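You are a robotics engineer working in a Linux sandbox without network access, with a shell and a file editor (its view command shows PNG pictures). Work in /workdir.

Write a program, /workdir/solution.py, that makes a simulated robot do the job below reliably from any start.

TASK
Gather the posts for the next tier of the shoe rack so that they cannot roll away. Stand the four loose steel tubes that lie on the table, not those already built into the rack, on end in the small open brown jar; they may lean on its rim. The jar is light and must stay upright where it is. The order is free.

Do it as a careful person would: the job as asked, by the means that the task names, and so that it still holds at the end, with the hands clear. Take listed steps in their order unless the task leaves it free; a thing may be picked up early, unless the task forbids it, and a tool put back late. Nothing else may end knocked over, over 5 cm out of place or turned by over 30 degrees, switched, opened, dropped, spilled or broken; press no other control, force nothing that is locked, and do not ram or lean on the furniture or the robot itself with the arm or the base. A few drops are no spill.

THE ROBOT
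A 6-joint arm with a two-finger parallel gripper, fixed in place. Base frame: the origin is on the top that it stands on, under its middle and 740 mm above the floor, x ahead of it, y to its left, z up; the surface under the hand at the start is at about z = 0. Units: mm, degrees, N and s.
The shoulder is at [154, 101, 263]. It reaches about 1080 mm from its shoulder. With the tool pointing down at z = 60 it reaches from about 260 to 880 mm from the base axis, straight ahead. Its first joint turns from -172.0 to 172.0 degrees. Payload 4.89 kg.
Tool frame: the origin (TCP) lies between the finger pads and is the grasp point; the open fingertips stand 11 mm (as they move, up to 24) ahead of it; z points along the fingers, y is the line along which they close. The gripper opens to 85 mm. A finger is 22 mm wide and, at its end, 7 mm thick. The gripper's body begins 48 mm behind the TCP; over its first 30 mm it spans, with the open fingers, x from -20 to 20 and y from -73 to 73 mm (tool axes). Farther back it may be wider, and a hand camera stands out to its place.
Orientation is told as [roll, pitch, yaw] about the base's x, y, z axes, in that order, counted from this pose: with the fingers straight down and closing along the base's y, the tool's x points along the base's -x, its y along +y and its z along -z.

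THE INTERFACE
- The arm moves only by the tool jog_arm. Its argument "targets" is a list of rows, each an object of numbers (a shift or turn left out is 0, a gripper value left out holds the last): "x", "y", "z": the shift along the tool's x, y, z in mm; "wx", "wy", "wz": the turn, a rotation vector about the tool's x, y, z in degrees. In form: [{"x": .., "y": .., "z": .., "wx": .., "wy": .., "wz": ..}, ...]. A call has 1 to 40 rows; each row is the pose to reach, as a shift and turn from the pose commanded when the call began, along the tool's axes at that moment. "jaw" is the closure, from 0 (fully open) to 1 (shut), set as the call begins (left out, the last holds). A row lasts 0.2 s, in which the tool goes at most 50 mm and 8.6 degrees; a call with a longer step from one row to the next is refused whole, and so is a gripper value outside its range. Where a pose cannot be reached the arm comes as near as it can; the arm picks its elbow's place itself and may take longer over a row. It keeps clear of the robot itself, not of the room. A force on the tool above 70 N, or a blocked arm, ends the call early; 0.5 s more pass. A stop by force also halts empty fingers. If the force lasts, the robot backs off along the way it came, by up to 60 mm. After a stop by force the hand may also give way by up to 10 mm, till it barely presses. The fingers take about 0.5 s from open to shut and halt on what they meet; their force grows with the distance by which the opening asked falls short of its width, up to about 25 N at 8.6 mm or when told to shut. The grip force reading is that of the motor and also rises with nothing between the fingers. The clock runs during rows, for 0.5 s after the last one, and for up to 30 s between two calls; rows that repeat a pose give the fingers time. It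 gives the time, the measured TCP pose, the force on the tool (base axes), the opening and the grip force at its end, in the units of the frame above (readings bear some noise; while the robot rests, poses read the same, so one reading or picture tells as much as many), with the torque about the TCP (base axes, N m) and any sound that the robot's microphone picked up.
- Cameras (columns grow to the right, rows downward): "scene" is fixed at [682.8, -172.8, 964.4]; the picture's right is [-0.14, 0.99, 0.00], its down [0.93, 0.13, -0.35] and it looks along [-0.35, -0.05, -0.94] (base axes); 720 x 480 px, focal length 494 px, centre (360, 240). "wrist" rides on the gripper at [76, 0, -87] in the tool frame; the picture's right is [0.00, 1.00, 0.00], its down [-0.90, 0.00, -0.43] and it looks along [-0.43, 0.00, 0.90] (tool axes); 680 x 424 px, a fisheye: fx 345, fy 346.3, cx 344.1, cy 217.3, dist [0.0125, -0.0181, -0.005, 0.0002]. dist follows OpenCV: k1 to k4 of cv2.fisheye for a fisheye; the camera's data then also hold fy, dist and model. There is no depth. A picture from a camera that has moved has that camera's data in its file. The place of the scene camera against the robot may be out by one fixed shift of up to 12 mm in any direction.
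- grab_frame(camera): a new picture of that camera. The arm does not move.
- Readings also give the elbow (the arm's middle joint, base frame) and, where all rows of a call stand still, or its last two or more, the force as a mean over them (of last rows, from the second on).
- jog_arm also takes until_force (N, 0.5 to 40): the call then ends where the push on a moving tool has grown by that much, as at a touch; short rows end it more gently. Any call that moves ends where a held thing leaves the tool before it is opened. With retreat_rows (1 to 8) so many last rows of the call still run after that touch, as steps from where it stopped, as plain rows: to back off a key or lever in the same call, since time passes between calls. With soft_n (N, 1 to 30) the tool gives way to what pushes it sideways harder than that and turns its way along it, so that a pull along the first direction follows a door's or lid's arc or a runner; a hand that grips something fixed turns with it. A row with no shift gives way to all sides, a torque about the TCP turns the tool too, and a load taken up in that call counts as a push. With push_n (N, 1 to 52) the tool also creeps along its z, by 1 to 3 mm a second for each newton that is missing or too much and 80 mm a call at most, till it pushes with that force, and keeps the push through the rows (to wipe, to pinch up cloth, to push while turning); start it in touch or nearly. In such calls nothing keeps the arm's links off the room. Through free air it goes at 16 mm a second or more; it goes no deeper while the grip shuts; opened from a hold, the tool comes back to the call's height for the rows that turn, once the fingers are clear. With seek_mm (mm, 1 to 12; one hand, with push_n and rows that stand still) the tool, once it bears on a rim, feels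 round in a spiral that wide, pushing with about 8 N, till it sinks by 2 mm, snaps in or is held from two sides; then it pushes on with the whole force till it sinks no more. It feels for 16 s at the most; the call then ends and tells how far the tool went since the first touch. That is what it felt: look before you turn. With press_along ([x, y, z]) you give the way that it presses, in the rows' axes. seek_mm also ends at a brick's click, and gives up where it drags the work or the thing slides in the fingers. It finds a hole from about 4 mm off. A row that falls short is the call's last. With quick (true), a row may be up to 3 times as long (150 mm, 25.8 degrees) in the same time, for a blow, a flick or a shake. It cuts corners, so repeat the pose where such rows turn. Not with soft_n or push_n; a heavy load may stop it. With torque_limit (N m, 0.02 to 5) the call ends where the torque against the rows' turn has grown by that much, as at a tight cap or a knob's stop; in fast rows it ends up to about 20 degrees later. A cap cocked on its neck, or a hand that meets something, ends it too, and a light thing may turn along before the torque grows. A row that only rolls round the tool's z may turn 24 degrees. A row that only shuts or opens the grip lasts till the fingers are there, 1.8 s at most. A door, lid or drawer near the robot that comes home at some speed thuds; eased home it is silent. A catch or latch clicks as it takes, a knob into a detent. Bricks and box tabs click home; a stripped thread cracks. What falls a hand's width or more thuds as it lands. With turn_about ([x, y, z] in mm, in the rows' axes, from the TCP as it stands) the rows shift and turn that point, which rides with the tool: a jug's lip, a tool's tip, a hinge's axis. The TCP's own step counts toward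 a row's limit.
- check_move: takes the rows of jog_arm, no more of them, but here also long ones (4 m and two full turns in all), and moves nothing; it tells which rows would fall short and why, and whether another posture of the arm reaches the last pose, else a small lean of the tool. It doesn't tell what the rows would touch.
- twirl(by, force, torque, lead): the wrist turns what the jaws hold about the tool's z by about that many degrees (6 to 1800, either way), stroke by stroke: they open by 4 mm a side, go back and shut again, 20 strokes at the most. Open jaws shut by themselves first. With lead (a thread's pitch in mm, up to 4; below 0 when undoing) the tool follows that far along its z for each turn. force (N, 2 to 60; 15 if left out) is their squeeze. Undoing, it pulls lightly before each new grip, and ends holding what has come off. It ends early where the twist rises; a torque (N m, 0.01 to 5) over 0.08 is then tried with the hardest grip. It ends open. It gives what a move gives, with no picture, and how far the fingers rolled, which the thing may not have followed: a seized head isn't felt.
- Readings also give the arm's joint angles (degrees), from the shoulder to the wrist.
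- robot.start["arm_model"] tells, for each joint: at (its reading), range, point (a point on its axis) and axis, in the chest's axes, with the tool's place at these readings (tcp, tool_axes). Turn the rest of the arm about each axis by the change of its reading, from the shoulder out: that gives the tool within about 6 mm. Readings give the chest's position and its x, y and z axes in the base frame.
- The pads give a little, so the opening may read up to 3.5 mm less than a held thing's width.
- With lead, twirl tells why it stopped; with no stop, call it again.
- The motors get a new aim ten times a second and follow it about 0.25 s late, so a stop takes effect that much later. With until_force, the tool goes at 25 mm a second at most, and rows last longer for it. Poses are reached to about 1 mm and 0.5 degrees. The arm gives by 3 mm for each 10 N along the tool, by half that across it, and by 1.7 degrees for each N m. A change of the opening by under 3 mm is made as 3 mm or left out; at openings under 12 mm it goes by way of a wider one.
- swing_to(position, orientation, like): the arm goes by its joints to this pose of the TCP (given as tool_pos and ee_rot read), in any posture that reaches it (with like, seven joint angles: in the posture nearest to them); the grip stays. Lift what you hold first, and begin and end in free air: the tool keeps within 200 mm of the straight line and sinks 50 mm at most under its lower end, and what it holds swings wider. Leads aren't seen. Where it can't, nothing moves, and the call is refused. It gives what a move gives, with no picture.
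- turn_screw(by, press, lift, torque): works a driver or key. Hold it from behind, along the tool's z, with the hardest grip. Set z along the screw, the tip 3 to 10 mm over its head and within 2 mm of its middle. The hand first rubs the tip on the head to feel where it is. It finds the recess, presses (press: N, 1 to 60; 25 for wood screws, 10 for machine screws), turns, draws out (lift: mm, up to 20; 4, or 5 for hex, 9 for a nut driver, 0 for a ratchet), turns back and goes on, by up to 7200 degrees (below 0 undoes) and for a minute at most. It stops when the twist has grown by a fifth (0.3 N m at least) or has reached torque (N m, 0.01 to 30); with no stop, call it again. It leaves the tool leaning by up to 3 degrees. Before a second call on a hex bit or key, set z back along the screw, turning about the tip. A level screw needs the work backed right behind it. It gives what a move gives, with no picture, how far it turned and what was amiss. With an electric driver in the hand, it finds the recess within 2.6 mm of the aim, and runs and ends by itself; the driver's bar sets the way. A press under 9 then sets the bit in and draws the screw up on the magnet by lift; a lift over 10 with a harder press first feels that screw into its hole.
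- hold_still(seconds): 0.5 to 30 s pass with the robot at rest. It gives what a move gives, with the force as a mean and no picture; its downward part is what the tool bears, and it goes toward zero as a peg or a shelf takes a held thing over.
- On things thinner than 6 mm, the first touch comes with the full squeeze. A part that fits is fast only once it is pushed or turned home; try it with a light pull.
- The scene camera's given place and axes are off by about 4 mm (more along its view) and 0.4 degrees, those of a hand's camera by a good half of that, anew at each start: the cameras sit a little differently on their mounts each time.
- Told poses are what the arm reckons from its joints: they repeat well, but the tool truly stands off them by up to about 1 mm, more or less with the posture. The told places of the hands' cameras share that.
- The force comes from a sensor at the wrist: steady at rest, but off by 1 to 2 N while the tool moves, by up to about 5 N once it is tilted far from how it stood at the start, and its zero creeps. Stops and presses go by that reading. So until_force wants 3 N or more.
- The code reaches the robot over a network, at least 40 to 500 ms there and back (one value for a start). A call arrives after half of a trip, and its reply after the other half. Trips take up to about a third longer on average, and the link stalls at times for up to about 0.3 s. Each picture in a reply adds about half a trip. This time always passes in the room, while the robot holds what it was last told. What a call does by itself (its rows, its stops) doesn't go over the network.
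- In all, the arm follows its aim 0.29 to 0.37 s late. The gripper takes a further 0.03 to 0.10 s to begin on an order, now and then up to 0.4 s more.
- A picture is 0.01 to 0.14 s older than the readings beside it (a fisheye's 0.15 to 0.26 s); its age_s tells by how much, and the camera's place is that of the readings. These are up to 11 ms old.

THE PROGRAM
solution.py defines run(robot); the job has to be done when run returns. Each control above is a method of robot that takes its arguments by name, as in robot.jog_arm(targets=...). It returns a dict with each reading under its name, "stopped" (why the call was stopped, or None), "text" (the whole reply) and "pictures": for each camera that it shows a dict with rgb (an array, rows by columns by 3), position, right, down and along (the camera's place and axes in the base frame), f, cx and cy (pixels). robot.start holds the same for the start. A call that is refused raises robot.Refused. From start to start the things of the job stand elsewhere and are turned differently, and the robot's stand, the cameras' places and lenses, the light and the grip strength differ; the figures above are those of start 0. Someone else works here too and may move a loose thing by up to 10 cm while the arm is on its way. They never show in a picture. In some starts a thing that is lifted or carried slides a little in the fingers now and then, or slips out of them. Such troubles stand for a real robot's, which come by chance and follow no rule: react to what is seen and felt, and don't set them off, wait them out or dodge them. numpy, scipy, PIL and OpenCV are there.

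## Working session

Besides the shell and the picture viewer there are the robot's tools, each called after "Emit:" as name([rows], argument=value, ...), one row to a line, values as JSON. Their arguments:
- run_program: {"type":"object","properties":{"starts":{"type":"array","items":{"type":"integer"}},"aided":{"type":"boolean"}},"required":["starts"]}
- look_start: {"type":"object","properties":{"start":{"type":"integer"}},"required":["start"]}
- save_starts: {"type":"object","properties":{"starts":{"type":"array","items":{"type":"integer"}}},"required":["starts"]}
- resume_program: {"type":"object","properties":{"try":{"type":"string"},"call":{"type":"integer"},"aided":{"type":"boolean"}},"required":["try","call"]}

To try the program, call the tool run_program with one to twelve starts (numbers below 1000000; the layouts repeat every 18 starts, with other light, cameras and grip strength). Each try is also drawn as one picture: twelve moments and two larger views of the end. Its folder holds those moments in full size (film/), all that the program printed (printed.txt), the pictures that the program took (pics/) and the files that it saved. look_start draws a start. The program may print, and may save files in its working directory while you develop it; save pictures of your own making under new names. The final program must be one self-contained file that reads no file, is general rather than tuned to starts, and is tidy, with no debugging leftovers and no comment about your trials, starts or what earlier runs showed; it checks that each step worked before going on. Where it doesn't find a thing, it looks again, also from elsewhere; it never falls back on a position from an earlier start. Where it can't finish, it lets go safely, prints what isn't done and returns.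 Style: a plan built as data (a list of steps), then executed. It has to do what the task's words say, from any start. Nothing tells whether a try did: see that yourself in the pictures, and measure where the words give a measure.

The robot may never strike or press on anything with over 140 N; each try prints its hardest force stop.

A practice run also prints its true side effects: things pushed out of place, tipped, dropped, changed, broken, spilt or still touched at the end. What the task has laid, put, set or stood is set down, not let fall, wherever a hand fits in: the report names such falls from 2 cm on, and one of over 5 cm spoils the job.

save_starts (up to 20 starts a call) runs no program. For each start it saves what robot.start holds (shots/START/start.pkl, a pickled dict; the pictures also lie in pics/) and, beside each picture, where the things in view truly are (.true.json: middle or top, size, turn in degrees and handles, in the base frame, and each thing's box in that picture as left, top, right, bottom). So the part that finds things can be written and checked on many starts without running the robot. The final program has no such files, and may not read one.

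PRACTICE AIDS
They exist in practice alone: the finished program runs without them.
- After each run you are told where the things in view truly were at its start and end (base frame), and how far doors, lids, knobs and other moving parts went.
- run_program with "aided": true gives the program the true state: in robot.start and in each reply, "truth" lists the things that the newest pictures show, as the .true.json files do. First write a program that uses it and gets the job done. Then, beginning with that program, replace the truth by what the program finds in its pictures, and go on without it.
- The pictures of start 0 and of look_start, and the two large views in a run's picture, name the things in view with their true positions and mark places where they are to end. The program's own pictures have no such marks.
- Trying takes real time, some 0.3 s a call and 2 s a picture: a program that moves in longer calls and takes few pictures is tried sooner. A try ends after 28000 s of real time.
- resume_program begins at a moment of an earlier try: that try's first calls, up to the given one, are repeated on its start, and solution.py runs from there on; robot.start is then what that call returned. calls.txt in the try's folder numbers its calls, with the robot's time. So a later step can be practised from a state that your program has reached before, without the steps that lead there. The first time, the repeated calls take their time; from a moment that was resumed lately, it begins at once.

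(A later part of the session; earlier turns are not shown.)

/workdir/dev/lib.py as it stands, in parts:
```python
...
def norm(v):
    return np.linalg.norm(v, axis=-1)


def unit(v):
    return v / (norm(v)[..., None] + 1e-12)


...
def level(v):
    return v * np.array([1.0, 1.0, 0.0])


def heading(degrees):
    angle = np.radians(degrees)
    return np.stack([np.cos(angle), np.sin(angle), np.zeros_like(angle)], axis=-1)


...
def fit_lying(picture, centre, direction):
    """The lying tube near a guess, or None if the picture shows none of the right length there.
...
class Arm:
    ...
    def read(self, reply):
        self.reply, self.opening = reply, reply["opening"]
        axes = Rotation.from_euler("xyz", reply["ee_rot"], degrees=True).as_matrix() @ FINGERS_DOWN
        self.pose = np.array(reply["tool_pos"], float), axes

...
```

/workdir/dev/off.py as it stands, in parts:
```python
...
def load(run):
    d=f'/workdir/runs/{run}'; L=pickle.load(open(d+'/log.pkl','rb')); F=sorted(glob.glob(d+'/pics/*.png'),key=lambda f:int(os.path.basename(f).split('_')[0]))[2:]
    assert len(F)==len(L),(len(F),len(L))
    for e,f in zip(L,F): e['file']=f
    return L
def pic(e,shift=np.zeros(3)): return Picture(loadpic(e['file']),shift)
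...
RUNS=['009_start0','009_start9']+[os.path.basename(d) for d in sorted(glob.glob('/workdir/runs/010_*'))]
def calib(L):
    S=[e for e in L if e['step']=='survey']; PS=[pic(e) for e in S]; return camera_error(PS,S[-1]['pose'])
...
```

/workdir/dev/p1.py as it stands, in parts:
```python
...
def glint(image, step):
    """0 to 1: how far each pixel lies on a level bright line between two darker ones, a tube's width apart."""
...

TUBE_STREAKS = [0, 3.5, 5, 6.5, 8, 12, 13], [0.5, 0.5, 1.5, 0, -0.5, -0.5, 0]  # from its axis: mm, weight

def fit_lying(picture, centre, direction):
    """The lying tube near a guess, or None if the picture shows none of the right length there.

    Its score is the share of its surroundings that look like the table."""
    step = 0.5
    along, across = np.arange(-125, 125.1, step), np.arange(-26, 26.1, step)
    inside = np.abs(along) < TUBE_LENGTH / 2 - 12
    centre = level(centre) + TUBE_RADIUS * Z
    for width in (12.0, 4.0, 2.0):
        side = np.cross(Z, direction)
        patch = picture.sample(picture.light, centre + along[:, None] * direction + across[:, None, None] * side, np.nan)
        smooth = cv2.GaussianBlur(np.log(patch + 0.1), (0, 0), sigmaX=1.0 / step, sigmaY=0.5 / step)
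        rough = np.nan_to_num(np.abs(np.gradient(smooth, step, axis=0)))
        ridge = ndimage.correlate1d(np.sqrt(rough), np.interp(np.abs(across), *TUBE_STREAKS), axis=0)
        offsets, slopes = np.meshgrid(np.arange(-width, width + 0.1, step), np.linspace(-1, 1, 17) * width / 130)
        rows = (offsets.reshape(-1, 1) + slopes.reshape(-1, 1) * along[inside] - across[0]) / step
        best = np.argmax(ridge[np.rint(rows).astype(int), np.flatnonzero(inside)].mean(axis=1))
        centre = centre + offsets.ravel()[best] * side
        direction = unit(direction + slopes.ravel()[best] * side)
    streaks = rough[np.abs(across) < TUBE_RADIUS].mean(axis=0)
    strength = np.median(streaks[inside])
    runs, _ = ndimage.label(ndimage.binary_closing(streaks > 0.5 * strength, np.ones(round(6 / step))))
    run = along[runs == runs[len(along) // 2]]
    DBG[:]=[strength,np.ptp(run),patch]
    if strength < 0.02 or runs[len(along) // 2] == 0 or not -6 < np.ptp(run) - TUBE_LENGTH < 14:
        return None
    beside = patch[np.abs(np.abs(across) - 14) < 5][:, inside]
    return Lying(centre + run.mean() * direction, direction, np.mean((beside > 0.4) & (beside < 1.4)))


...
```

```bash
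cd /workdir/dev; cat p2b.py; cat p3.py; cat aid1.py; cat off.py
```

```text
def measure_grip(picture, pose, grip):
    """The grip as the picture shows it, by the tube's foot against the jar and its stub against the room;
    None if the foot does not show."""
    position, axes = pose

    def tone(image, grips, along, places):
        """The image at places (footward, sideways, away from the hand) about a point of each tube."""
        points = grips.at(along)[..., None, :] + places @ np.swapaxes(grips.axes, -1, -2)
        return picture.sample(image, position + points @ axes.T, np.nan)

    def end_step(image, grips, along, depth):
        arc = TUBE_RADIUS * heading(np.linspace(-45, 45, 7)) @ np.array([-Z, Y, X])
        return np.nan_to_num(tone(image, grips, along, arc - depth * X) - tone(image, grips, along, arc + depth * X))

    for _ in range(2):
        grips = grip._replace(swerve=np.arange(-4, 4.01, 0.05))
        flank = -np.arange(5, 25.0, 2)[:, None] * X
        flanks = sum(sign * tone(picture.unlike_jar, grips, grip.reach, flank + side * (TUBE_RADIUS - sign * 0.8) * Y)
                     for side in (1, -1) for sign in (1, -1))
        grip = grip._replace(swerve=grips.swerve[np.argmax(np.nan_to_num(flanks).mean(axis=-1))])
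        leans, slides = np.meshgrid(grip.lean + np.arange(-15, 15.1, 0.15), np.arange(-15, 25.1, 0.5))
        grips = grip._replace(lean=leans, reach=grip.reach + slides)
        foot = end_step(picture.unlike_jar, grips, grips.reach, 1.2).mean(axis=-1)
        stub = np.clip(end_step(np.log(picture.light + 0.1), grips, grips.reach - TUBE_LENGTH, 0.7), 0, 0.3).mean(axis=-1)
        best = np.unravel_index(np.argmax(foot / (foot.max() + 1e-6) + 2 * stub - np.abs(slides) / 60), foot.shape)
        grip = grip._replace(lean=leans[best], reach=grips.reach[best])
    DBG[:]=[foot[best],stub[best],np.nanmax(flanks.mean(axis=-1))]
    return grip if foot[best] > 0.12 else None


def find_standing(pictures, jar):
    """The tubes that stand in the jar: their tops show as black discs, and their sides lead to their feet."""
    ticks = np.arange(-80, 80.1, 1.0)
    places = np.stack(np.meshgrid(ticks, ticks, np.arange(140, 170.1, 1.5), indexing="ij"), axis=-1)
    spots = []
    for picture in pictures:
        size = TUBE_RADIUS * picture.data["f"] / norm(picture.position - jar - TUBE_LENGTH * Z)
        dark = np.clip(1 - picture.light / 0.4, 0, 1)
        spots.append(cv2.GaussianBlur(dark, (0, 0), 0.35 * size) - 0.8 * cv2.GaussianBlur(dark, (0, 0), 0.9 * size))

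    def spot(points):
        return np.mean([picture.sample(image, jar + points) for picture, image in zip(pictures, spots)], axis=0)

    scores, tops = spot(places), []
    DBG[:]=[]
    while scores.max() > 0.28 and len(tops) < TUBES:
        near = places[np.unravel_index(np.argmax(scores), scores.shape)] + (np.indices((9, 9, 9)).reshape(3, -1).T - 4) / 4
        tops.append(near[np.argmax(spot(near))] + 1.2 * Z); DBG.append(scores.max())
        scores[norm(level(places - tops[-1])) < 1.7 * TUBE_RADIUS] = 0
    DBG.append(scores.max())
    feet = disc(FLOOR_RADIUS - TUBE_RADIUS + 2, 0.7) + JAR_FLOOR * Z
    sides = [side_scores(pictures, jar, feet, top) for top in tops]
    tubes = [Standing(feet[np.argmax(score)], top) for score, top in zip(sides, tops)]
    for index in 2 * list(range(len(tubes))):
        lines = Line(feet, feet + (tops[index] - feet) * (JAR_RIM - JAR_FLOOR) / (tops[index][2] - JAR_FLOOR))
        clash = np.maximum(-1.5 - lines.gap(tubes[:index] + tubes[index + 1:]), 0)
        tubes[index] = Standing(feet[np.argmax(sides[index] - 0.03 * clash)], tops[index])
    return tubes


def side_scores(pictures, jar, feet, top):
    """How well the pictures show the two sides of a tube from this top towards each of these feet."""
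    downward = unit(feet - top)[:, None]
    points = jar + top + np.arange(10, 80.0, 5)[:, None] * downward
    scores = []
    for picture in pictures:
        side = unit(np.cross(downward, points - picture.position))
        light = np.log(picture.light + 0.1)
        for way in (side, -side):
            outer, inner = (picture.sample(light, points + (TUBE_RADIUS + depth) * way) for depth in (0.6, -0.6))
            scores.append(np.tanh(np.abs(outer - inner) / 0.2).mean(axis=1))
    rims = top + (feet - top) * (top[2] - JAR_RIM) / (top[2] - JAR_FLOOR)
    outside = np.maximum(norm(level(rims)) - (NECK_RADIUS - TUBE_RADIUS + 1.5), 0)
    return np.mean(scores, axis=0) - 0.05 * outside - 0.002 * (norm(feet - top) - TUBE_LENGTH) ** 2


# ---------------------------------------------------------------- acting

class Arm:
    """The robot's controls in terms of poses."""

    def __init__(self, robot):
        self.robot, self.camera_shift = robot, np.zeros(3)
        self.read(robot.start)

    def read(self, reply):
        self.reply, self.opening = reply, reply["opening"]
        axes = Rotation.from_euler("xyz", reply["ee_rot"], degrees=True).as_matrix() @ FINGERS_DOWN
        self.pose = np.array(reply["tool_pos"], float), axes

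    def jog(self, positions, axes, **options):
        position, own = self.pose
        spins = Rotation.from_matrix(own.T @ axes).as_rotvec(degrees=True)
        rows = np.hstack([(positions - position) @ own, spins]).tolist()
        try:
            self.read(self.robot.jog_arm(targets=[dict(zip(("x", "y", "z", "wx", "wy", "wz"), row)) for row in rows],
                                         **options))
        except self.robot.Refused as refusal:
            raise Setback(f"a move was refused: {refusal}") from refusal

    def follow(self, path, touch=None):
        """Go along a path and settle. With `touch` (N), tell whether a touch ended it."""
        path = chain(path, *[(path[0][-1:], path[1][-1:])] * 2)
        for first in range(0, len(path[0]), 22):
            positions, axes = (part[first:first + 22] for part in path)
            self.jog(positions, axes, **({"until_force": touch} if touch else {}))
            stopped = self.reply["stopped"]
            if touch and stopped and "as much as was asked" in stopped:
                return True
            if stopped or norm(self.pose[0] - positions[-1]) > 12:
                raise Setback(f"a move ended early: {stopped or 'it fell short'}")
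        return False

    def move(self, pose, step, touch=None):
        return self.follow(straight(self.pose, pose, step), touch)

    def shift(self, shift, step, touch=None):
        return self.move(shifted(self.pose, shift), step, touch)

    def open_to(self, opening):
        if abs(opening - self.opening) > 2:
            self.read(self.robot.jog_arm(targets=[{}] * 5, jaw=1 - opening / FULL_OPENING))

    def look(self, camera="wrist"):
        data = self.robot.grab_frame(camera=camera)["pictures"][camera]
        return Picture(data, self.camera_shift * (camera == "wrist"))


class Job:
    """The steps of the job; each checks its effect and raises Setback if that is missing."""

    def __init__(self, robot):
        self.arm, self.room = Arm(robot), Room()
        self.start_pictures = {name: Picture(data) for name, data in robot.start["pictures"].items()}
        self.room.carve([self.start_pictures["wrist"]])
        self.lying, self.grip = [], None

    def travel(self, goal):
        balls = hand_balls(self.arm.opening, self.grip)
        self.arm.follow(self.room.route(self.arm.pose, goal, balls, 26 if self.grip else 42))

    def view(self, eye, target):
        """A picture from about that place, or from higher up if the arm has no room; None if it is out of reach."""
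        rises = np.arange(0, 161, 40.0)[:, None]
        poses = viewing_pose(eye + rises[..., None] * Z, target, heading(np.arange(0, 360, 15.0)))
        effort = np.nan_to_num(np.abs(joints_for(*poses) - joints_for(*self.arm.pose))).sum(axis=-1)
        costs = self.room.cost(poses, hand_balls(self.arm.opening), margin=25) + rises / 200 + effort / 1000
        best = np.unravel_index(np.argmin(costs), costs.shape)
        if costs[best] > BARRED:
            return None
        self.travel((poses[0][best], poses[1][best]))
        return self.arm.look()

    def survey(self):
        """Find the jar and the lying tubes, and map what stands about them."""
        self.arm.open_to(FULL_OPENING)
        places = self.places()
        middle = (np.min(places, axis=0) + np.max(places, axis=0)) / 2
        around = list(middle + 230 * heading(np.arange(0, 360, 60.0)))
        seen, pictures = [], []
        for place in places + around:
            if all(norm(level(place - other)) > 110 for other in seen):
                seen.append(place)
                pictures.append(self.view(level(place) + 440 * Z, level(0.7 * place + 0.3 * middle)))
        pictures = [picture for picture in pictures if picture]
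        self.find_things(pictures)
        self.room.carve(pictures, self.lying)

    def approach(self):
        """Hover over the next tube and find it exactly."""
        tube = min(self.lying, key=lambda tube: plan_pick(self.room, tube).cost // 100 + norm(tube.centre - self.room.jar) / 1000)
        for _ in range(3):
            pick = plan_pick(self.room, tube)
            if pick.cost > BARRED:
                raise Setback("the hand has no room at the tube")
            self.travel(pick.hover)
            tube = self.refit(self.arm.look(), tube)
            again = plan_pick(self.room, tube)
            self.planned_grip, self.pick_pose = again.grip, again.pose
            if again.cost < BARRED and norm(again.pose[0] - pick.pose[0]) < 30:
                self.tube = tube; self.msg += f" c{again.cost:.0f}"
                return
        raise Setback("the tube does not stay where it was seen")

    def grasp(self):
        """Feel for the table on both sides of the tube, pinch it and lift it."""
        arm = self.arm
        arm.open_to(PICK_OPENING)
        arm.move(shifted(self.pick_pose, 70 * Z), 20)
        if arm.move(shifted(self.pick_pose, 5 * Z), 4, touch=5):
            raise Setback("the fingers met something over the table")
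        arm.move(shifted(self.pick_pose, -5 * Z), 0.8, touch=3)
        self.note("touch")
        arm.shift((TABLE_GAP + 0.5) * Z, 1)
        self.pick_pose = arm.pose
        arm.open_to(0)
        if not 6 < arm.opening < 13:
            raise Setback("the fingers did not close on a tube")
        self.grip = self.planned_grip
        self.lying = [tube for tube in self.lying if not same_tube(tube, self.tube, 20)]
        self.note("closed")
        arm.shift(40 * Z, 8)
        self.check_held()

    def check_held(self):
        if self.arm.opening < 5:
            self.grip = None
            raise Setback("the tube slipped out of the fingers")

    def carry(self):
        """Turn the tube upright on the way to the jar, and see that the jar is still there."""
        for _ in range(3):
            self.entry, self.rest, self.facing = plan_insertion(self.room, self.grip)
            self.travel(gauge_pose(self.room, self.grip, self.entry, self.facing, LOOK_BACK, CLEAR_HEIGHT))
            self.check_held()
            if self.jar_in_place(self.arm.look()):
                return
        raise Setback("the jar does not stay where it was seen")

    def gauge(self):
        """Measure how the tube sits in the fingers."""
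        for _ in range(4):
            self.arm.move(gauge_pose(self.room, self.grip, self.entry, self.facing), 15)
            self.check_held()
            before = self.grip
            self.measure_grip(self.arm.look())
            if norm(self.grip.at(self.grip.reach) - before.at(before.reach)) < 6:
                return
        raise Setback("the tube keeps shifting in the fingers")

    def on_line(self, line, height):
        return line.pose(self.room.jar, self.grip, self.facing, height)

    def insert(self):
        """Lower the tube to the jar's floor and bring it up to the rim or to the other tubes."""
        arm = self.arm
        clear = CLEAR_HEIGHT if self.room.standing else GAUGE_HEIGHT
        arm.move(gauge_pose(self.room, self.grip, self.entry, self.facing, height=clear), 15)
        arm.move(self.on_line(self.entry, clear), 15)
        self.note("above")
        if arm.move(self.on_line(self.entry, JAR_FLOOR + 8), 2.5, touch=4):
            raise Setback("the tube met something on its way in")
        self.note("in")
        arm.move(self.on_line(self.rest, JAR_FLOOR + 6), 1.5, touch=4)
        if not arm.move(self.on_line(self.rest, JAR_FLOOR - 14), 0.8, touch=3):
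            raise Setback("the tube did not reach the jar's floor")
        self.note("floor")

    def release(self):
        """Let go, and draw the fingers back from the tubes."""
        arm = self.arm
        arm.open_to(RELEASE_OPENING)
        self.grip = None
        foot = self.rest.foot
        self.room.standing.append(Standing(foot, foot + TUBE_LENGTH * unit(self.rest.rim - foot)))
        arm.shift(-RETREAT * arm.pose[1][:, 2], 5)
        arm.shift(60 * Z, 20)

    def inspect(self):
        """Look into the jar from above and see how its tubes stand."""
        self.arm.open_to(FULL_OPENING)
        jar = self.room.jar
        eyes = [jar + 340 * Z + 85 * way for way in heading(np.arange(0, 360, 72.0))] + [jar + 340 * Z]
        pictures = [self.view(eye, jar + 120 * Z) for eye in eyes]
        self.find_standing([picture for picture in pictures if picture])


# ---- dev: truth in place of perception
import pickle
np.set_printoptions(precision=1, suppress=True, legacy='1.25')
LOG=[]
_look=Arm.look
def look(self,camera='wrist'):
    r=self.robot.grab_frame(camera=camera); p=Picture(r['pictures'][camera],self.camera_shift*(camera=='wrist')); T=[t for t in r.get('truth',[]) if 'loose' in t['name'] or 'jar' in t['name']]
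    j=self.job; p.truth=T
    LOG.append(dict(step=j.step,n=j.n,camera=camera,time=self.reply['time'],position=p.data['position'],pose=self.pose,opening=self.opening,truth=T,grip=j.grip and tuple(j.grip),jar=j.room.jar,standing=[tuple(s) for s in j.room.standing]))
    return p
Arm.look=look
def tl(t):
    y=np.radians(t['yaw']); return Lying(np.array(t['centre']),np.array([-np.sin(y),np.cos(y),0]),1)
class Aided(Job):
    def note(s,tag):
        r=s.arm.reply
        if tag=='touch': s.msg+=f" touch{s.arm.pose[0][2]-s.pick_pose[0][2]:.1f}/{r['contact_force'][2]:.0f}N"
        if tag=='closed':
            s.g0=s.grip; p,R=s.arm.pose; s.mid0=R.T@(s.tube.centre-p); s.msg+=f" g{s.grip.lean:.0f}/{s.grip.reach:.0f} o{s.arm.opening:.0f}"
        if tag in('above','floor'):
            pic=s.arm.look(); s.held(pic,tag)
        if tag=='floor': p,R=s.arm.pose; s.msg+=f" z{(p+R@s.grip.at(s.grip.reach))[2]:.1f}"
    def held(s,pic,tag):
        p,R=s.arm.pose; e=p+R@s.mid0; L=[t for t in pic.truth if 'loose' in t['name']]
        if not L: return None
        t=min(L,key=lambda t:norm(t['centre']-e)); m=R.T@(t['centre']-p); d=turn(Y,-s.g0.lean).T@(m-s.mid0)
        s.msg+=f" {tag}[{d[0]:.0f},{d[1]:.0f},{d[2]:.0f}]"; return m,t
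    def places(s):
        if s.room.jar is None: s.take(s.arm.robot.start['truth'])
        return [s.room.jar]+[t.centre for t in s.lying]
    def take(s,T):
        for t in T:
            if 'jar' in t['name']: s.room.jar=level(np.array(t['centre']))
        s.lying=[]
        for t in T:
            if 'loose' in t['name'] and t['tilt']>75 and not any(same_tube(tl(t),o) for o in s.lying): s.lying.append(tl(t))
    def find_things(s,pics): s.take(sum([p.truth for p in pics],[]))
    def refit(s,pic,tube):
        t=min([tl(t) for t in pic.truth if 'loose' in t['name']],key=lambda t:norm(t.centre-tube.centre))
        if norm(t.centre-tube.centre)>2: s.msg+=f' MOVED {tube.centre}->{t.centre}'
        return t
    def jar_in_place(s,pic):
        s.held(pic,'look')
        J=[level(np.array(t['centre'])) for t in pic.truth if 'jar' in t['name']]
        if not J: J=[level(np.array(t['centre'])) for t in s.arm.look('scene').truth if 'jar' in t['name']]
        d=norm(J[0]-s.room.jar); s.room.jar=J[0]
        if d>2: s.msg+=f' JARMOVED {d:.0f}'
        return d<8
    def measure_grip(s,pic):
        m,t=s.held(pic,'gauge'); p,R=s.arm.pose
        leans=s.grip.lean+np.arange(-15,15,.1); D=turn(Y,-leans)[...,0]
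        tilt=np.degrees(np.arccos(-(D@R.T)[:,2])); off=norm(np.cross((m-s.grip.pinch)*[1,0,1],D))
        k=np.argmin(((tilt-min(t['tilt'],180-t['tilt']))/.5)**2+(off/.7)**2)
        s.grip=Grip(s.grip.pinch,leans[k],(m-s.grip.pinch)@D[k]+79); s.msg+=f'({s.grip.lean:.1f})'
    def find_standing(s,pics):
        T=pics[-1].truth; J=[t for t in T if 'jar' in t['name']][0]; j=level(np.array(J['centre']))
        s.msg+=f" jar{(j-s.room.jar)[:2]}t{J['tilt']}"; s.room.jar=j
        for f,t in s.room.standing:
            c=j+(f+t)/2; x=min([x for x in T if 'loose' in x['name']],key=lambda x:norm(x['centre']-c)); s.msg+=f" ({norm(x['centre']-c):.0f},{x['tilt']})"
def run(robot):
    job=Aided(robot); job.arm.job=job
    try:
        for job.n in range(4):
            job.msg=f'{job.n}:'
            for job.step in (['survey'] if job.n==0 else [])+'approach grasp carry gauge insert release inspect'.split():
                getattr(job,job.step)()
            print(job.msg)
    except Setback as e:
        print(job.msg,'SETBACK',job.step,e,job.arm.reply['tool_pos'],job.arm.reply['ee_rot'])
    pickle.dump(LOG,open('log.pkl','wb'))
import sys,json,pickle,time,glob,os; sys.path.insert(0,'/workdir/dev'); from lib import *; from mont import mont
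np.set_printoptions(precision=1,suppress=True,legacy='1.25')
def loadpic(f):
    c={k:(np.array(v) if isinstance(v,list) else v) for k,v in json.load(open(f[:-4]+'.json')).items()}; c['rgb']=cv2.imread(f)[:,:,::-1].copy(); return c
def load(run):
    d=f'/workdir/runs/{run}'; L=pickle.load(open(d+'/log.pkl','rb')); F=sorted(glob.glob(d+'/pics/*.png'),key=lambda f:int(os.path.basename(f).split('_')[0]))[2:]
    assert len(F)==len(L),(len(F),len(L))
    for e,f in zip(L,F): e['file']=f
    return L
def pic(e,shift=np.zeros(3)): return Picture(loadpic(e['file']),shift)
def truejar(e):
    J=[t for t in e['truth'] if 'jar' in t['name']]; return level(np.array(J[0]['centre'])) if J else None
def bgr(p): return np.ascontiguousarray(p.data['rgb'][:,:,::-1])
def heightmap(room):
    h=(room.distance==0).sum(2)*20; im=cv2.applyColorMap((h/280*255).astype(np.uint8),cv2.COLORMAP_TURBO); im[h==0]=255; return im
RUNS=['009_start0','009_start9']+[os.path.basename(d) for d in sorted(glob.glob('/workdir/runs/010_*'))]
def calib(L):
    S=[e for e in L if e['step']=='survey']; PS=[pic(e) for e in S]; return camera_error(PS,S[-1]['pose'])
def G(t): return Grip(*t) if len(t)==4 else Grip(t[0],t[1],0.,t[2])
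```

```bash
cd /workdir/dev; for f in t11.py t14.py t15.py t16.py mont.py; do echo "--- $f"; cat $f; done; ls ../runs; ls ../shots | head -50 | tr '\n' ' '; ls ../shots/0; nproc
```

```text
--- t11.py
from off import *
A=[];H=[];BAD=[];cam=pickle.load(open('camtruth.pkl','rb'))
for run in RUNS:
    L=load(run); sh=calib(L); line=f'{run} {sh} c{CON[0]:.2f} d{sh-cam[run][:3]}'
    for i,e in enumerate(L):
        if e['step']=='gauge' and L[i+1]['step']!='gauge':
            p=pic(e,sh); g=G(e['grip']); P,R=e['pose']; g2=measure_grip(p,e['pose'],g); gt=G(L[i+1]['grip'])
            if g2 is None: line+=f' NOGRIP{np.array(DBG)*10}'; BAD.append(bgr(p)); continue
            j,shown=fit_jar([p],e['jar'],8.); f=unit(level(R[:,2])); M=np.array([f,np.cross(Z,f),Z])
            te=M@R@(g2.foot-gt.foot); je=M@(j-truejar(e)); A.append([g2.lean-gt.lean,g2.reach-gt.reach,*te,*je[:2],je[0]-te[0],je[1]-te[1],shown,*DBG])
            line+=f' [{g.lean:.0f}/{g.reach:.0f} {te} j{je[:2]}]'
            if norm(te)>5 or norm(je)>4:
                im=bgr(p); o,_=jar_outline(p,j)
                for q in p.project(np.r_[o,[P+R@g2.foot,P+R@g2.at(g2.reach-158)]]): cv2.circle(im,tuple(map(int,q)),1,(0,255,255),-1)
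                BAD.append(im[:,230:450])
    print(line)
np.set_printoptions(precision=2,linewidth=150)
print('lean reach tipf tipy tipz jarf jary relf rely shown foot stub flank')
for f in (np.mean,np.std,np.min,np.max): print(f(A,axis=0))
if BAD: mont(BAD[:14],7)
--- t14.py
from off import *
H=[];BAD=[];A=[]
for run in RUNS:
    L=load(run); sh=calib(L); line=run
    for e in L:
        if e['step']=='approach':
            p=pic(e,sh); P,R=e['pose']; u=unit(level(R[:,2])); t=min([t for t in e['truth'] if 'loose' in t['name']],key=lambda t:norm(level(t['centre']-P-60*u))); c=np.array(t['centre']); d=heading(t['yaw']+90); d*=np.sign(d@u)
            f=fit_lying(p,c+[3,-2,0],d)
            if f is None: line+=f' NONE{DBG[:2]}'; BAD.append(np.clip(np.nan_to_num(DBG[2])*180,0,255).astype(np.uint8)[...,None].repeat(3,2))
            else: H.append([(f.centre-c)@d,(f.centre-c)@np.cross(Z,d),np.degrees(np.cross(d,f.direction)[2]),f.score,*DBG[:2]])
    for n in range(4):
        S=[e for e in L if e['step']=='inspect' and e['n']==n]
        if not S: continue
        PS=[pic(e,sh) for e in S]; t0=time.time(); J=truejar(S[-1]); j,shown=fit_jar(PS,S[0]['jar'],8.); T=find_standing(PS,j)
        TT=[t for t in S[-1]['truth'] if 'loose' in t['name'] and t['centre'][2]>50]; line+=f"\n  {n+1}:{len(T)} j{(j-J)[:2]} {shown:.2f} {(np.array(DBG)*100).round().astype(int).tolist()}"
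        for f,t in T:
            c=J+t+79*unit(f-t); x=min(TT,key=lambda x:norm(x['centre']-c)); tilt=np.degrees(np.arccos(unit(t-f)[2])); A.append([*(c-x['centre']),tilt-min(x['tilt'],180-x['tilt']),norm(t-f)])
            if norm(A[-1][:2])>1.8 or abs(A[-1][3])>1.8: line+=f' !{np.array(A[-1])}'
    print(line)
np.set_printoptions(precision=2,linewidth=150)
for X_ in (H,A):
    for f in (np.mean,np.std,np.min,np.max): print(f(X_,axis=0))
if BAD: mont(BAD,2)
--- t15.py
from off import *
for run in RUNS:
    L=load(run); sh=calib(L); S=[e for e in L if e['step']=='survey']; PS=[pic(e,sh) for e in S]; t0=time.time()
    C=np.array([t['centre'] for e in S for t in e['truth'] if 'loose' in t['name']]); groups=[]
    for p in PS:
        for t in find_lying(p):
            for g in groups:
                if same_tube(g[0],t): g.append(t); break
            else: groups.append([t])
    line=f'{run} {len(PS)} {time.time()-t0:.0f}s'
    for g in groups:
        c=np.median([t.centre for t in g],axis=0); d=norm(C-c).min(); sc=np.median([t.score for t in g])
        line+=f" [{len(g)} {sc:.2f} e{d:.0f}]" if d<15 else f" FALSE[{len(g)} {sc:.2f} {c[:2].round()}]"
    print(line)
--- t16.py
from off import *
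ims=[]
for run in RUNS:
    L=load(run); sh=calib(L)
    for e in [e for e in L if e['step']=='approach'][:3:2]:
            p=pic(e,sh); P,R=e['pose']; u=unit(level(R[:,2])); t=min([t for t in e['truth'] if 'loose' in t['name']],key=lambda t:norm(level(t['centre']-P-60*u))); c=np.array(t['centre']); d=heading(t['yaw']+90); d*=np.sign(d@u)
            al,ac=np.arange(-100,100,.5),np.arange(-14,14.1,.25)
            pts=c+al[:,None,None]*d+ac[:,None]*np.cross(Z,d)
            im=np.stack([p.sample(np.ascontiguousarray(p.colour[...,k]),pts) for k in (2,1,0)],-1); im=(im*170).clip(0,255).astype(np.uint8)
            im[::12,[36,76]]=(0,0,255); im[[42,358],::6]=(0,0,255); ims.append(im)
mont(ims,10,scale=1.3)
--- mont.py
import sys,cv2,numpy as np
def mont(ims,cols,out='/workdir/pics/a.png',scale=1):
    h=max(i.shape[0] for i in ims); w=max(i.shape[1] for i in ims)
    ims=[np.pad(i,((0,h-i.shape[0]),(0,w-i.shape[1]),(0,0))) for i in ims]
    while len(ims)%cols: ims.append(np.zeros_like(ims[0]))
    M=np.vstack([np.hstack(ims[i:i+cols]) for i in range(0,len(ims),cols)])
    cv2.imwrite(out,cv2.resize(M,None,fx=scale,fy=scale,interpolation=cv2.INTER_AREA if scale<1 else cv2.INTER_CUBIC))
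if __name__=='__main__': mont([cv2.imread(f) for f in sys.argv[2:]],int(sys.argv[1]))
002_start0
003_start1
004_start10
005_start0
005_start10
005_start12
005_start13
005_start15
005_start2
005_start4
005_start7
007_start0
007_start3
007_start5
008_start5
009_start0
009_start5
009_start9
010_start11
010_start12
010_start14
010_start17
010_start23
010_start27
010_start6
010_start8
0 1 10 11 12 13 14 15 16 17 18 19 2 20 21 22 23 24 25 26 27 28 29 3 30 31 32 33 34 35 36 37 4 5 6 7 8 9 pics
start.pkl
2
```

View /workdir/start0/pics/000_scene.png

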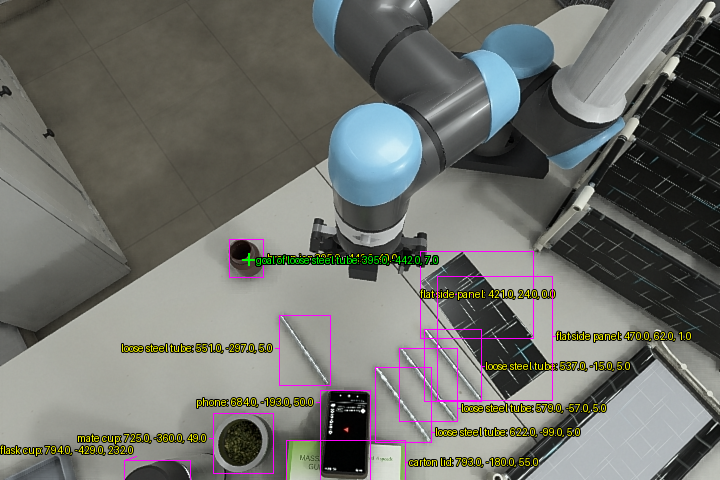

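```bash
cd /workdir/dev; cat > t17.py <<'EOF'
from off import *
import lib
D=[]
for run in RUNS:
    L=load(run); sh=calib(L)
    for e in L:
        if e['step']=='approach':
            p=pic(e,sh); P,R=e['pose']; u=unit(level(R[:,2])); t=min([t for t in e['truth'] if 'loose' in t['name']],key=lambda t:norm(level(t['centre']-P-60*u))); c=np.array(t['centre']); d=heading(t['yaw']+90); d*=np.sign(d@u)
            D.append((p,c,d))
np.set_printoptions(precision=2,linewidth=150)
for K in [([0,3.5,5,6.5,8,12,13],[.5,.5,1.5,0,-.5,-.5,0]),([0,4,7,8,12,13],[1,1,0,-.5,-.5,0]),([0,5,7,8,12,13],[1,1,0,-.5,-.5,0]),([0,6,8,12,13],[1,0.5,-.5,-.5,0]),([0,7,10,14,15],[1,0,-.4,-.4,0])]:
    lib.TUBE_STREAKS=K; H=[]
    for p,c,d in D:
        f=lib.fit_lying(p,c+[3,-2,0],d)
        if f: H.append([(f.centre-c)@d,(f.centre-c)@np.cross(Z,d),np.degrees(np.cross(d,f.direction)[2]),(f.centre-c-40*(f.direction-d))@np.cross(Z,d)])
    print(K,len(H),len(D)); print(np.mean(H,0),np.std(H,0),np.min(H,0),np.max(H,0))
EOF
python t17.py
```

```text
([0, 3.5, 5, 6.5, 8, 12, 13], [0.5, 0.5, 1.5, 0, -0.5, -0.5, 0]) 39 39
[ 0.39 -1.19  0.27 -1.38] [1.52 1.96 0.39 2.07] [-2.75 -3.54 -0.55 -3.61] [2.96 3.04 1.54 3.26]
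([0, 4, 7, 8, 12, 13], [1, 1, 0, -0.5, -0.5, 0]) 38 39
[ 0.65 -0.92  0.34 -1.16] [1.57 1.23 0.81 1.48] [-2.29 -3.54 -1.65 -3.46] [3.5  2.48 1.76 2.71]
([0, 5, 7, 8, 12, 13], [1, 1, 0, -0.5, -0.5, 0]) 37 39
[ 0.5  -1.15  0.2  -1.29] [1.59 1.42 0.73 1.67] [-2.25 -3.54 -1.87 -3.46] [3.75 2.55 1.54 2.75]
([0, 6, 8, 12, 13], [1, 0.5, -0.5, -0.5, 0]) 38 39
[ 0.52 -1.3   0.28 -1.49] [1.63 1.45 0.81 1.74] [-2.25 -4.03 -2.75 -4.34] [3.72 2.53 1.65 2.61]
([0, 7, 10, 14, 15], [1, 0, -0.4, -0.4, 0]) 39 39
[ 0.62 -1.36  0.18 -1.49] [1.61 1.24 0.67 1.49] [-2.5  -4.03 -1.76 -4.26] [3.96 1.49 1.21 1.59]
```

```bash
cd /workdir/dev; python - <<'EOF'
s=open('p1.py').read()
s=s.replace("""        ridge = ndimage.correlate1d(np.sqrt(rough), np.interp(np.abs(across), *TUBE_STREAKS), axis=0)
""","""        ridge = ndimage.correlate1d(np.sqrt(rough), np.interp(np.abs(across), *TUBE_STREAKS), axis=0)
        ridge += GW * np.clip(glint(patch, step), 0, 0.3)
""")
s=s.replace("TUBE_STREAKS = [0, 3.5, 5, 6.5, 8, 12, 13], [0.5, 0.5, 1.5, 0, -0.5, -0.5, 0]","GW=5\nTUBE_STREAKS = [0, 7, 10, 14, 15], [1.0, 0, -0.4, -0.4, 0]")
open('p1.py','w').write(s)
s=open('t17.py').read()
a=s.index('for K in'); b=s.index('\n',a)
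s=s[:a]+'for K in [0,3,6,10,20,50]:'+s[b:]
s=s.replace('lib.TUBE_STREAKS=K','lib.GW=K')
open('t17.py','w').write(s)
EOF
cat p1.py p2.py p2b.py p3.py > lib.py; python t17.py
```

```text
0 39 39
[ 0.62 -1.36  0.18 -1.49] [1.61 1.24 0.67 1.49] [-2.5  -4.03 -1.76 -4.26] [3.96 1.49 1.21 1.59]
3 39 39
[ 0.82  0.   -0.18  0.13] [1.26 0.92 0.34 0.94] [-2.04 -1.98 -0.99 -2.14] [2.96 1.97 0.99 2.2 ]
6 39 39
[ 0.88  0.12 -0.2   0.25] [1.26 0.91 0.34 0.93] [-2.   -1.98 -0.77 -2.14] [2.97 1.97 0.55 2.04]
10 39 39
[ 0.82  0.18 -0.13  0.27] [1.26 0.95 0.37 0.96] [-2.   -1.95 -0.99 -2.42] [2.96 1.97 0.66 2.04]
20 38 39
[ 0.87  0.26 -0.2   0.4 ] [1.31 0.94 0.35 0.89] [-1.79 -1.57 -0.99 -1.29] [2.96 2.45 0.66 1.99]
50 38 39
[ 0.88  0.33 -0.14  0.43] [1.31 0.97 0.44 0.91] [-1.79 -1.57 -0.99 -1.29] [2.96 2.44 1.43 1.92]
```

```bash
cd /workdir/dev; sed -i 's/ridge += GW \* np.clip/ridge += 6 * np.clip/; /^GW=5$/d' p1.py; cat p1.py p2.py p2b.py p3.py > lib.py; cat > t18.py <<'EOF'
from off import *
for run in RUNS:
    L=load(run); n=int(run.split('start')[1])
    T=json.load(open(glob.glob(f'/workdir/shots/{n}/pics/*scene.true.json')[0]))
    if isinstance(T,dict): T=T.get('things',T)
    C=np.array([t['centre'] for t in T if 'loose' in t['name'] or 'jar' in t['name']])
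    out=set()
    for e in L:
        if e['step']=='survey':
            for t in e['truth']:
                d=norm(C-t['centre']).min()
                if d>2: out.add((t['name'],round(d),tuple(np.round(t['centre']))))
    print(run,len(C),out,[round(e['time']) for e in L if e['step']=='survey'], round(L[-1]['time']))
EOF
python t18.py; cat ../runs/010_start8/calls.txt | head -30; ls ../runs/010_start8
```

```text
009_start0 5 set() [3, 7, 9, 12, 15, 19, 22, 25] 396
009_start9 5 set() [3, 7, 10, 13, 16, 21, 24] 313
010_start11 5 set() [3, 6, 9, 13, 17, 21, 24, 28] 425
010_start12 5 set() [3, 7, 10, 13, 17, 21, 26, 29] 454
010_start14 5 set() [4, 7, 10, 12, 15, 18, 21, 24] 380
010_start17 5 set() [3, 7, 9, 12, 14, 18, 21, 25] 388
010_start23 5 set() [3, 6, 8, 10, 14, 17, 20, 23, 26] 369
010_start27 5 set() [4, 8, 11, 14, 16, 20, 23] 390
010_start6 5 set() [4, 8, 10, 12, 16, 20, 22] 397
010_start8 5 set() [3, 7, 10, 13, 17, 21, 25] 393
1 3.3 s jog_arm
2 3.6 s grab_frame
3 7.4 s jog_arm
4 7.6 s grab_frame
5 10.2 s jog_arm
6 10.4 s grab_frame
7 13.2 s jog_arm
8 13.4 s grab_frame
9 16.6 s jog_arm
10 16.9 s grab_frame
11 20.9 s jog_arm
12 21.1 s grab_frame
13 24.7 s jog_arm
14 25.0 s grab_frame
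15 28.8 s jog_arm
16 29.1 s grab_frame
17 31.5 s jog_arm
18 33.4 s jog_arm
19 38.0 s jog_arm
20 40.8 s jog_arm
21 42.4 s jog_arm
22 44.4 s jog_arm
23 46.8 s jog_arm
24 52.3 s jog_arm
25 57.6 s jog_arm
26 59.2 s jog_arm
27 59.5 s grab_frame
28 62.3 s jog_arm
29 62.5 s grab_frame
30 64.1 s jog_arm
calls.txt
film
film.png
log.pkl
pics
printed.txt
solution.py
```

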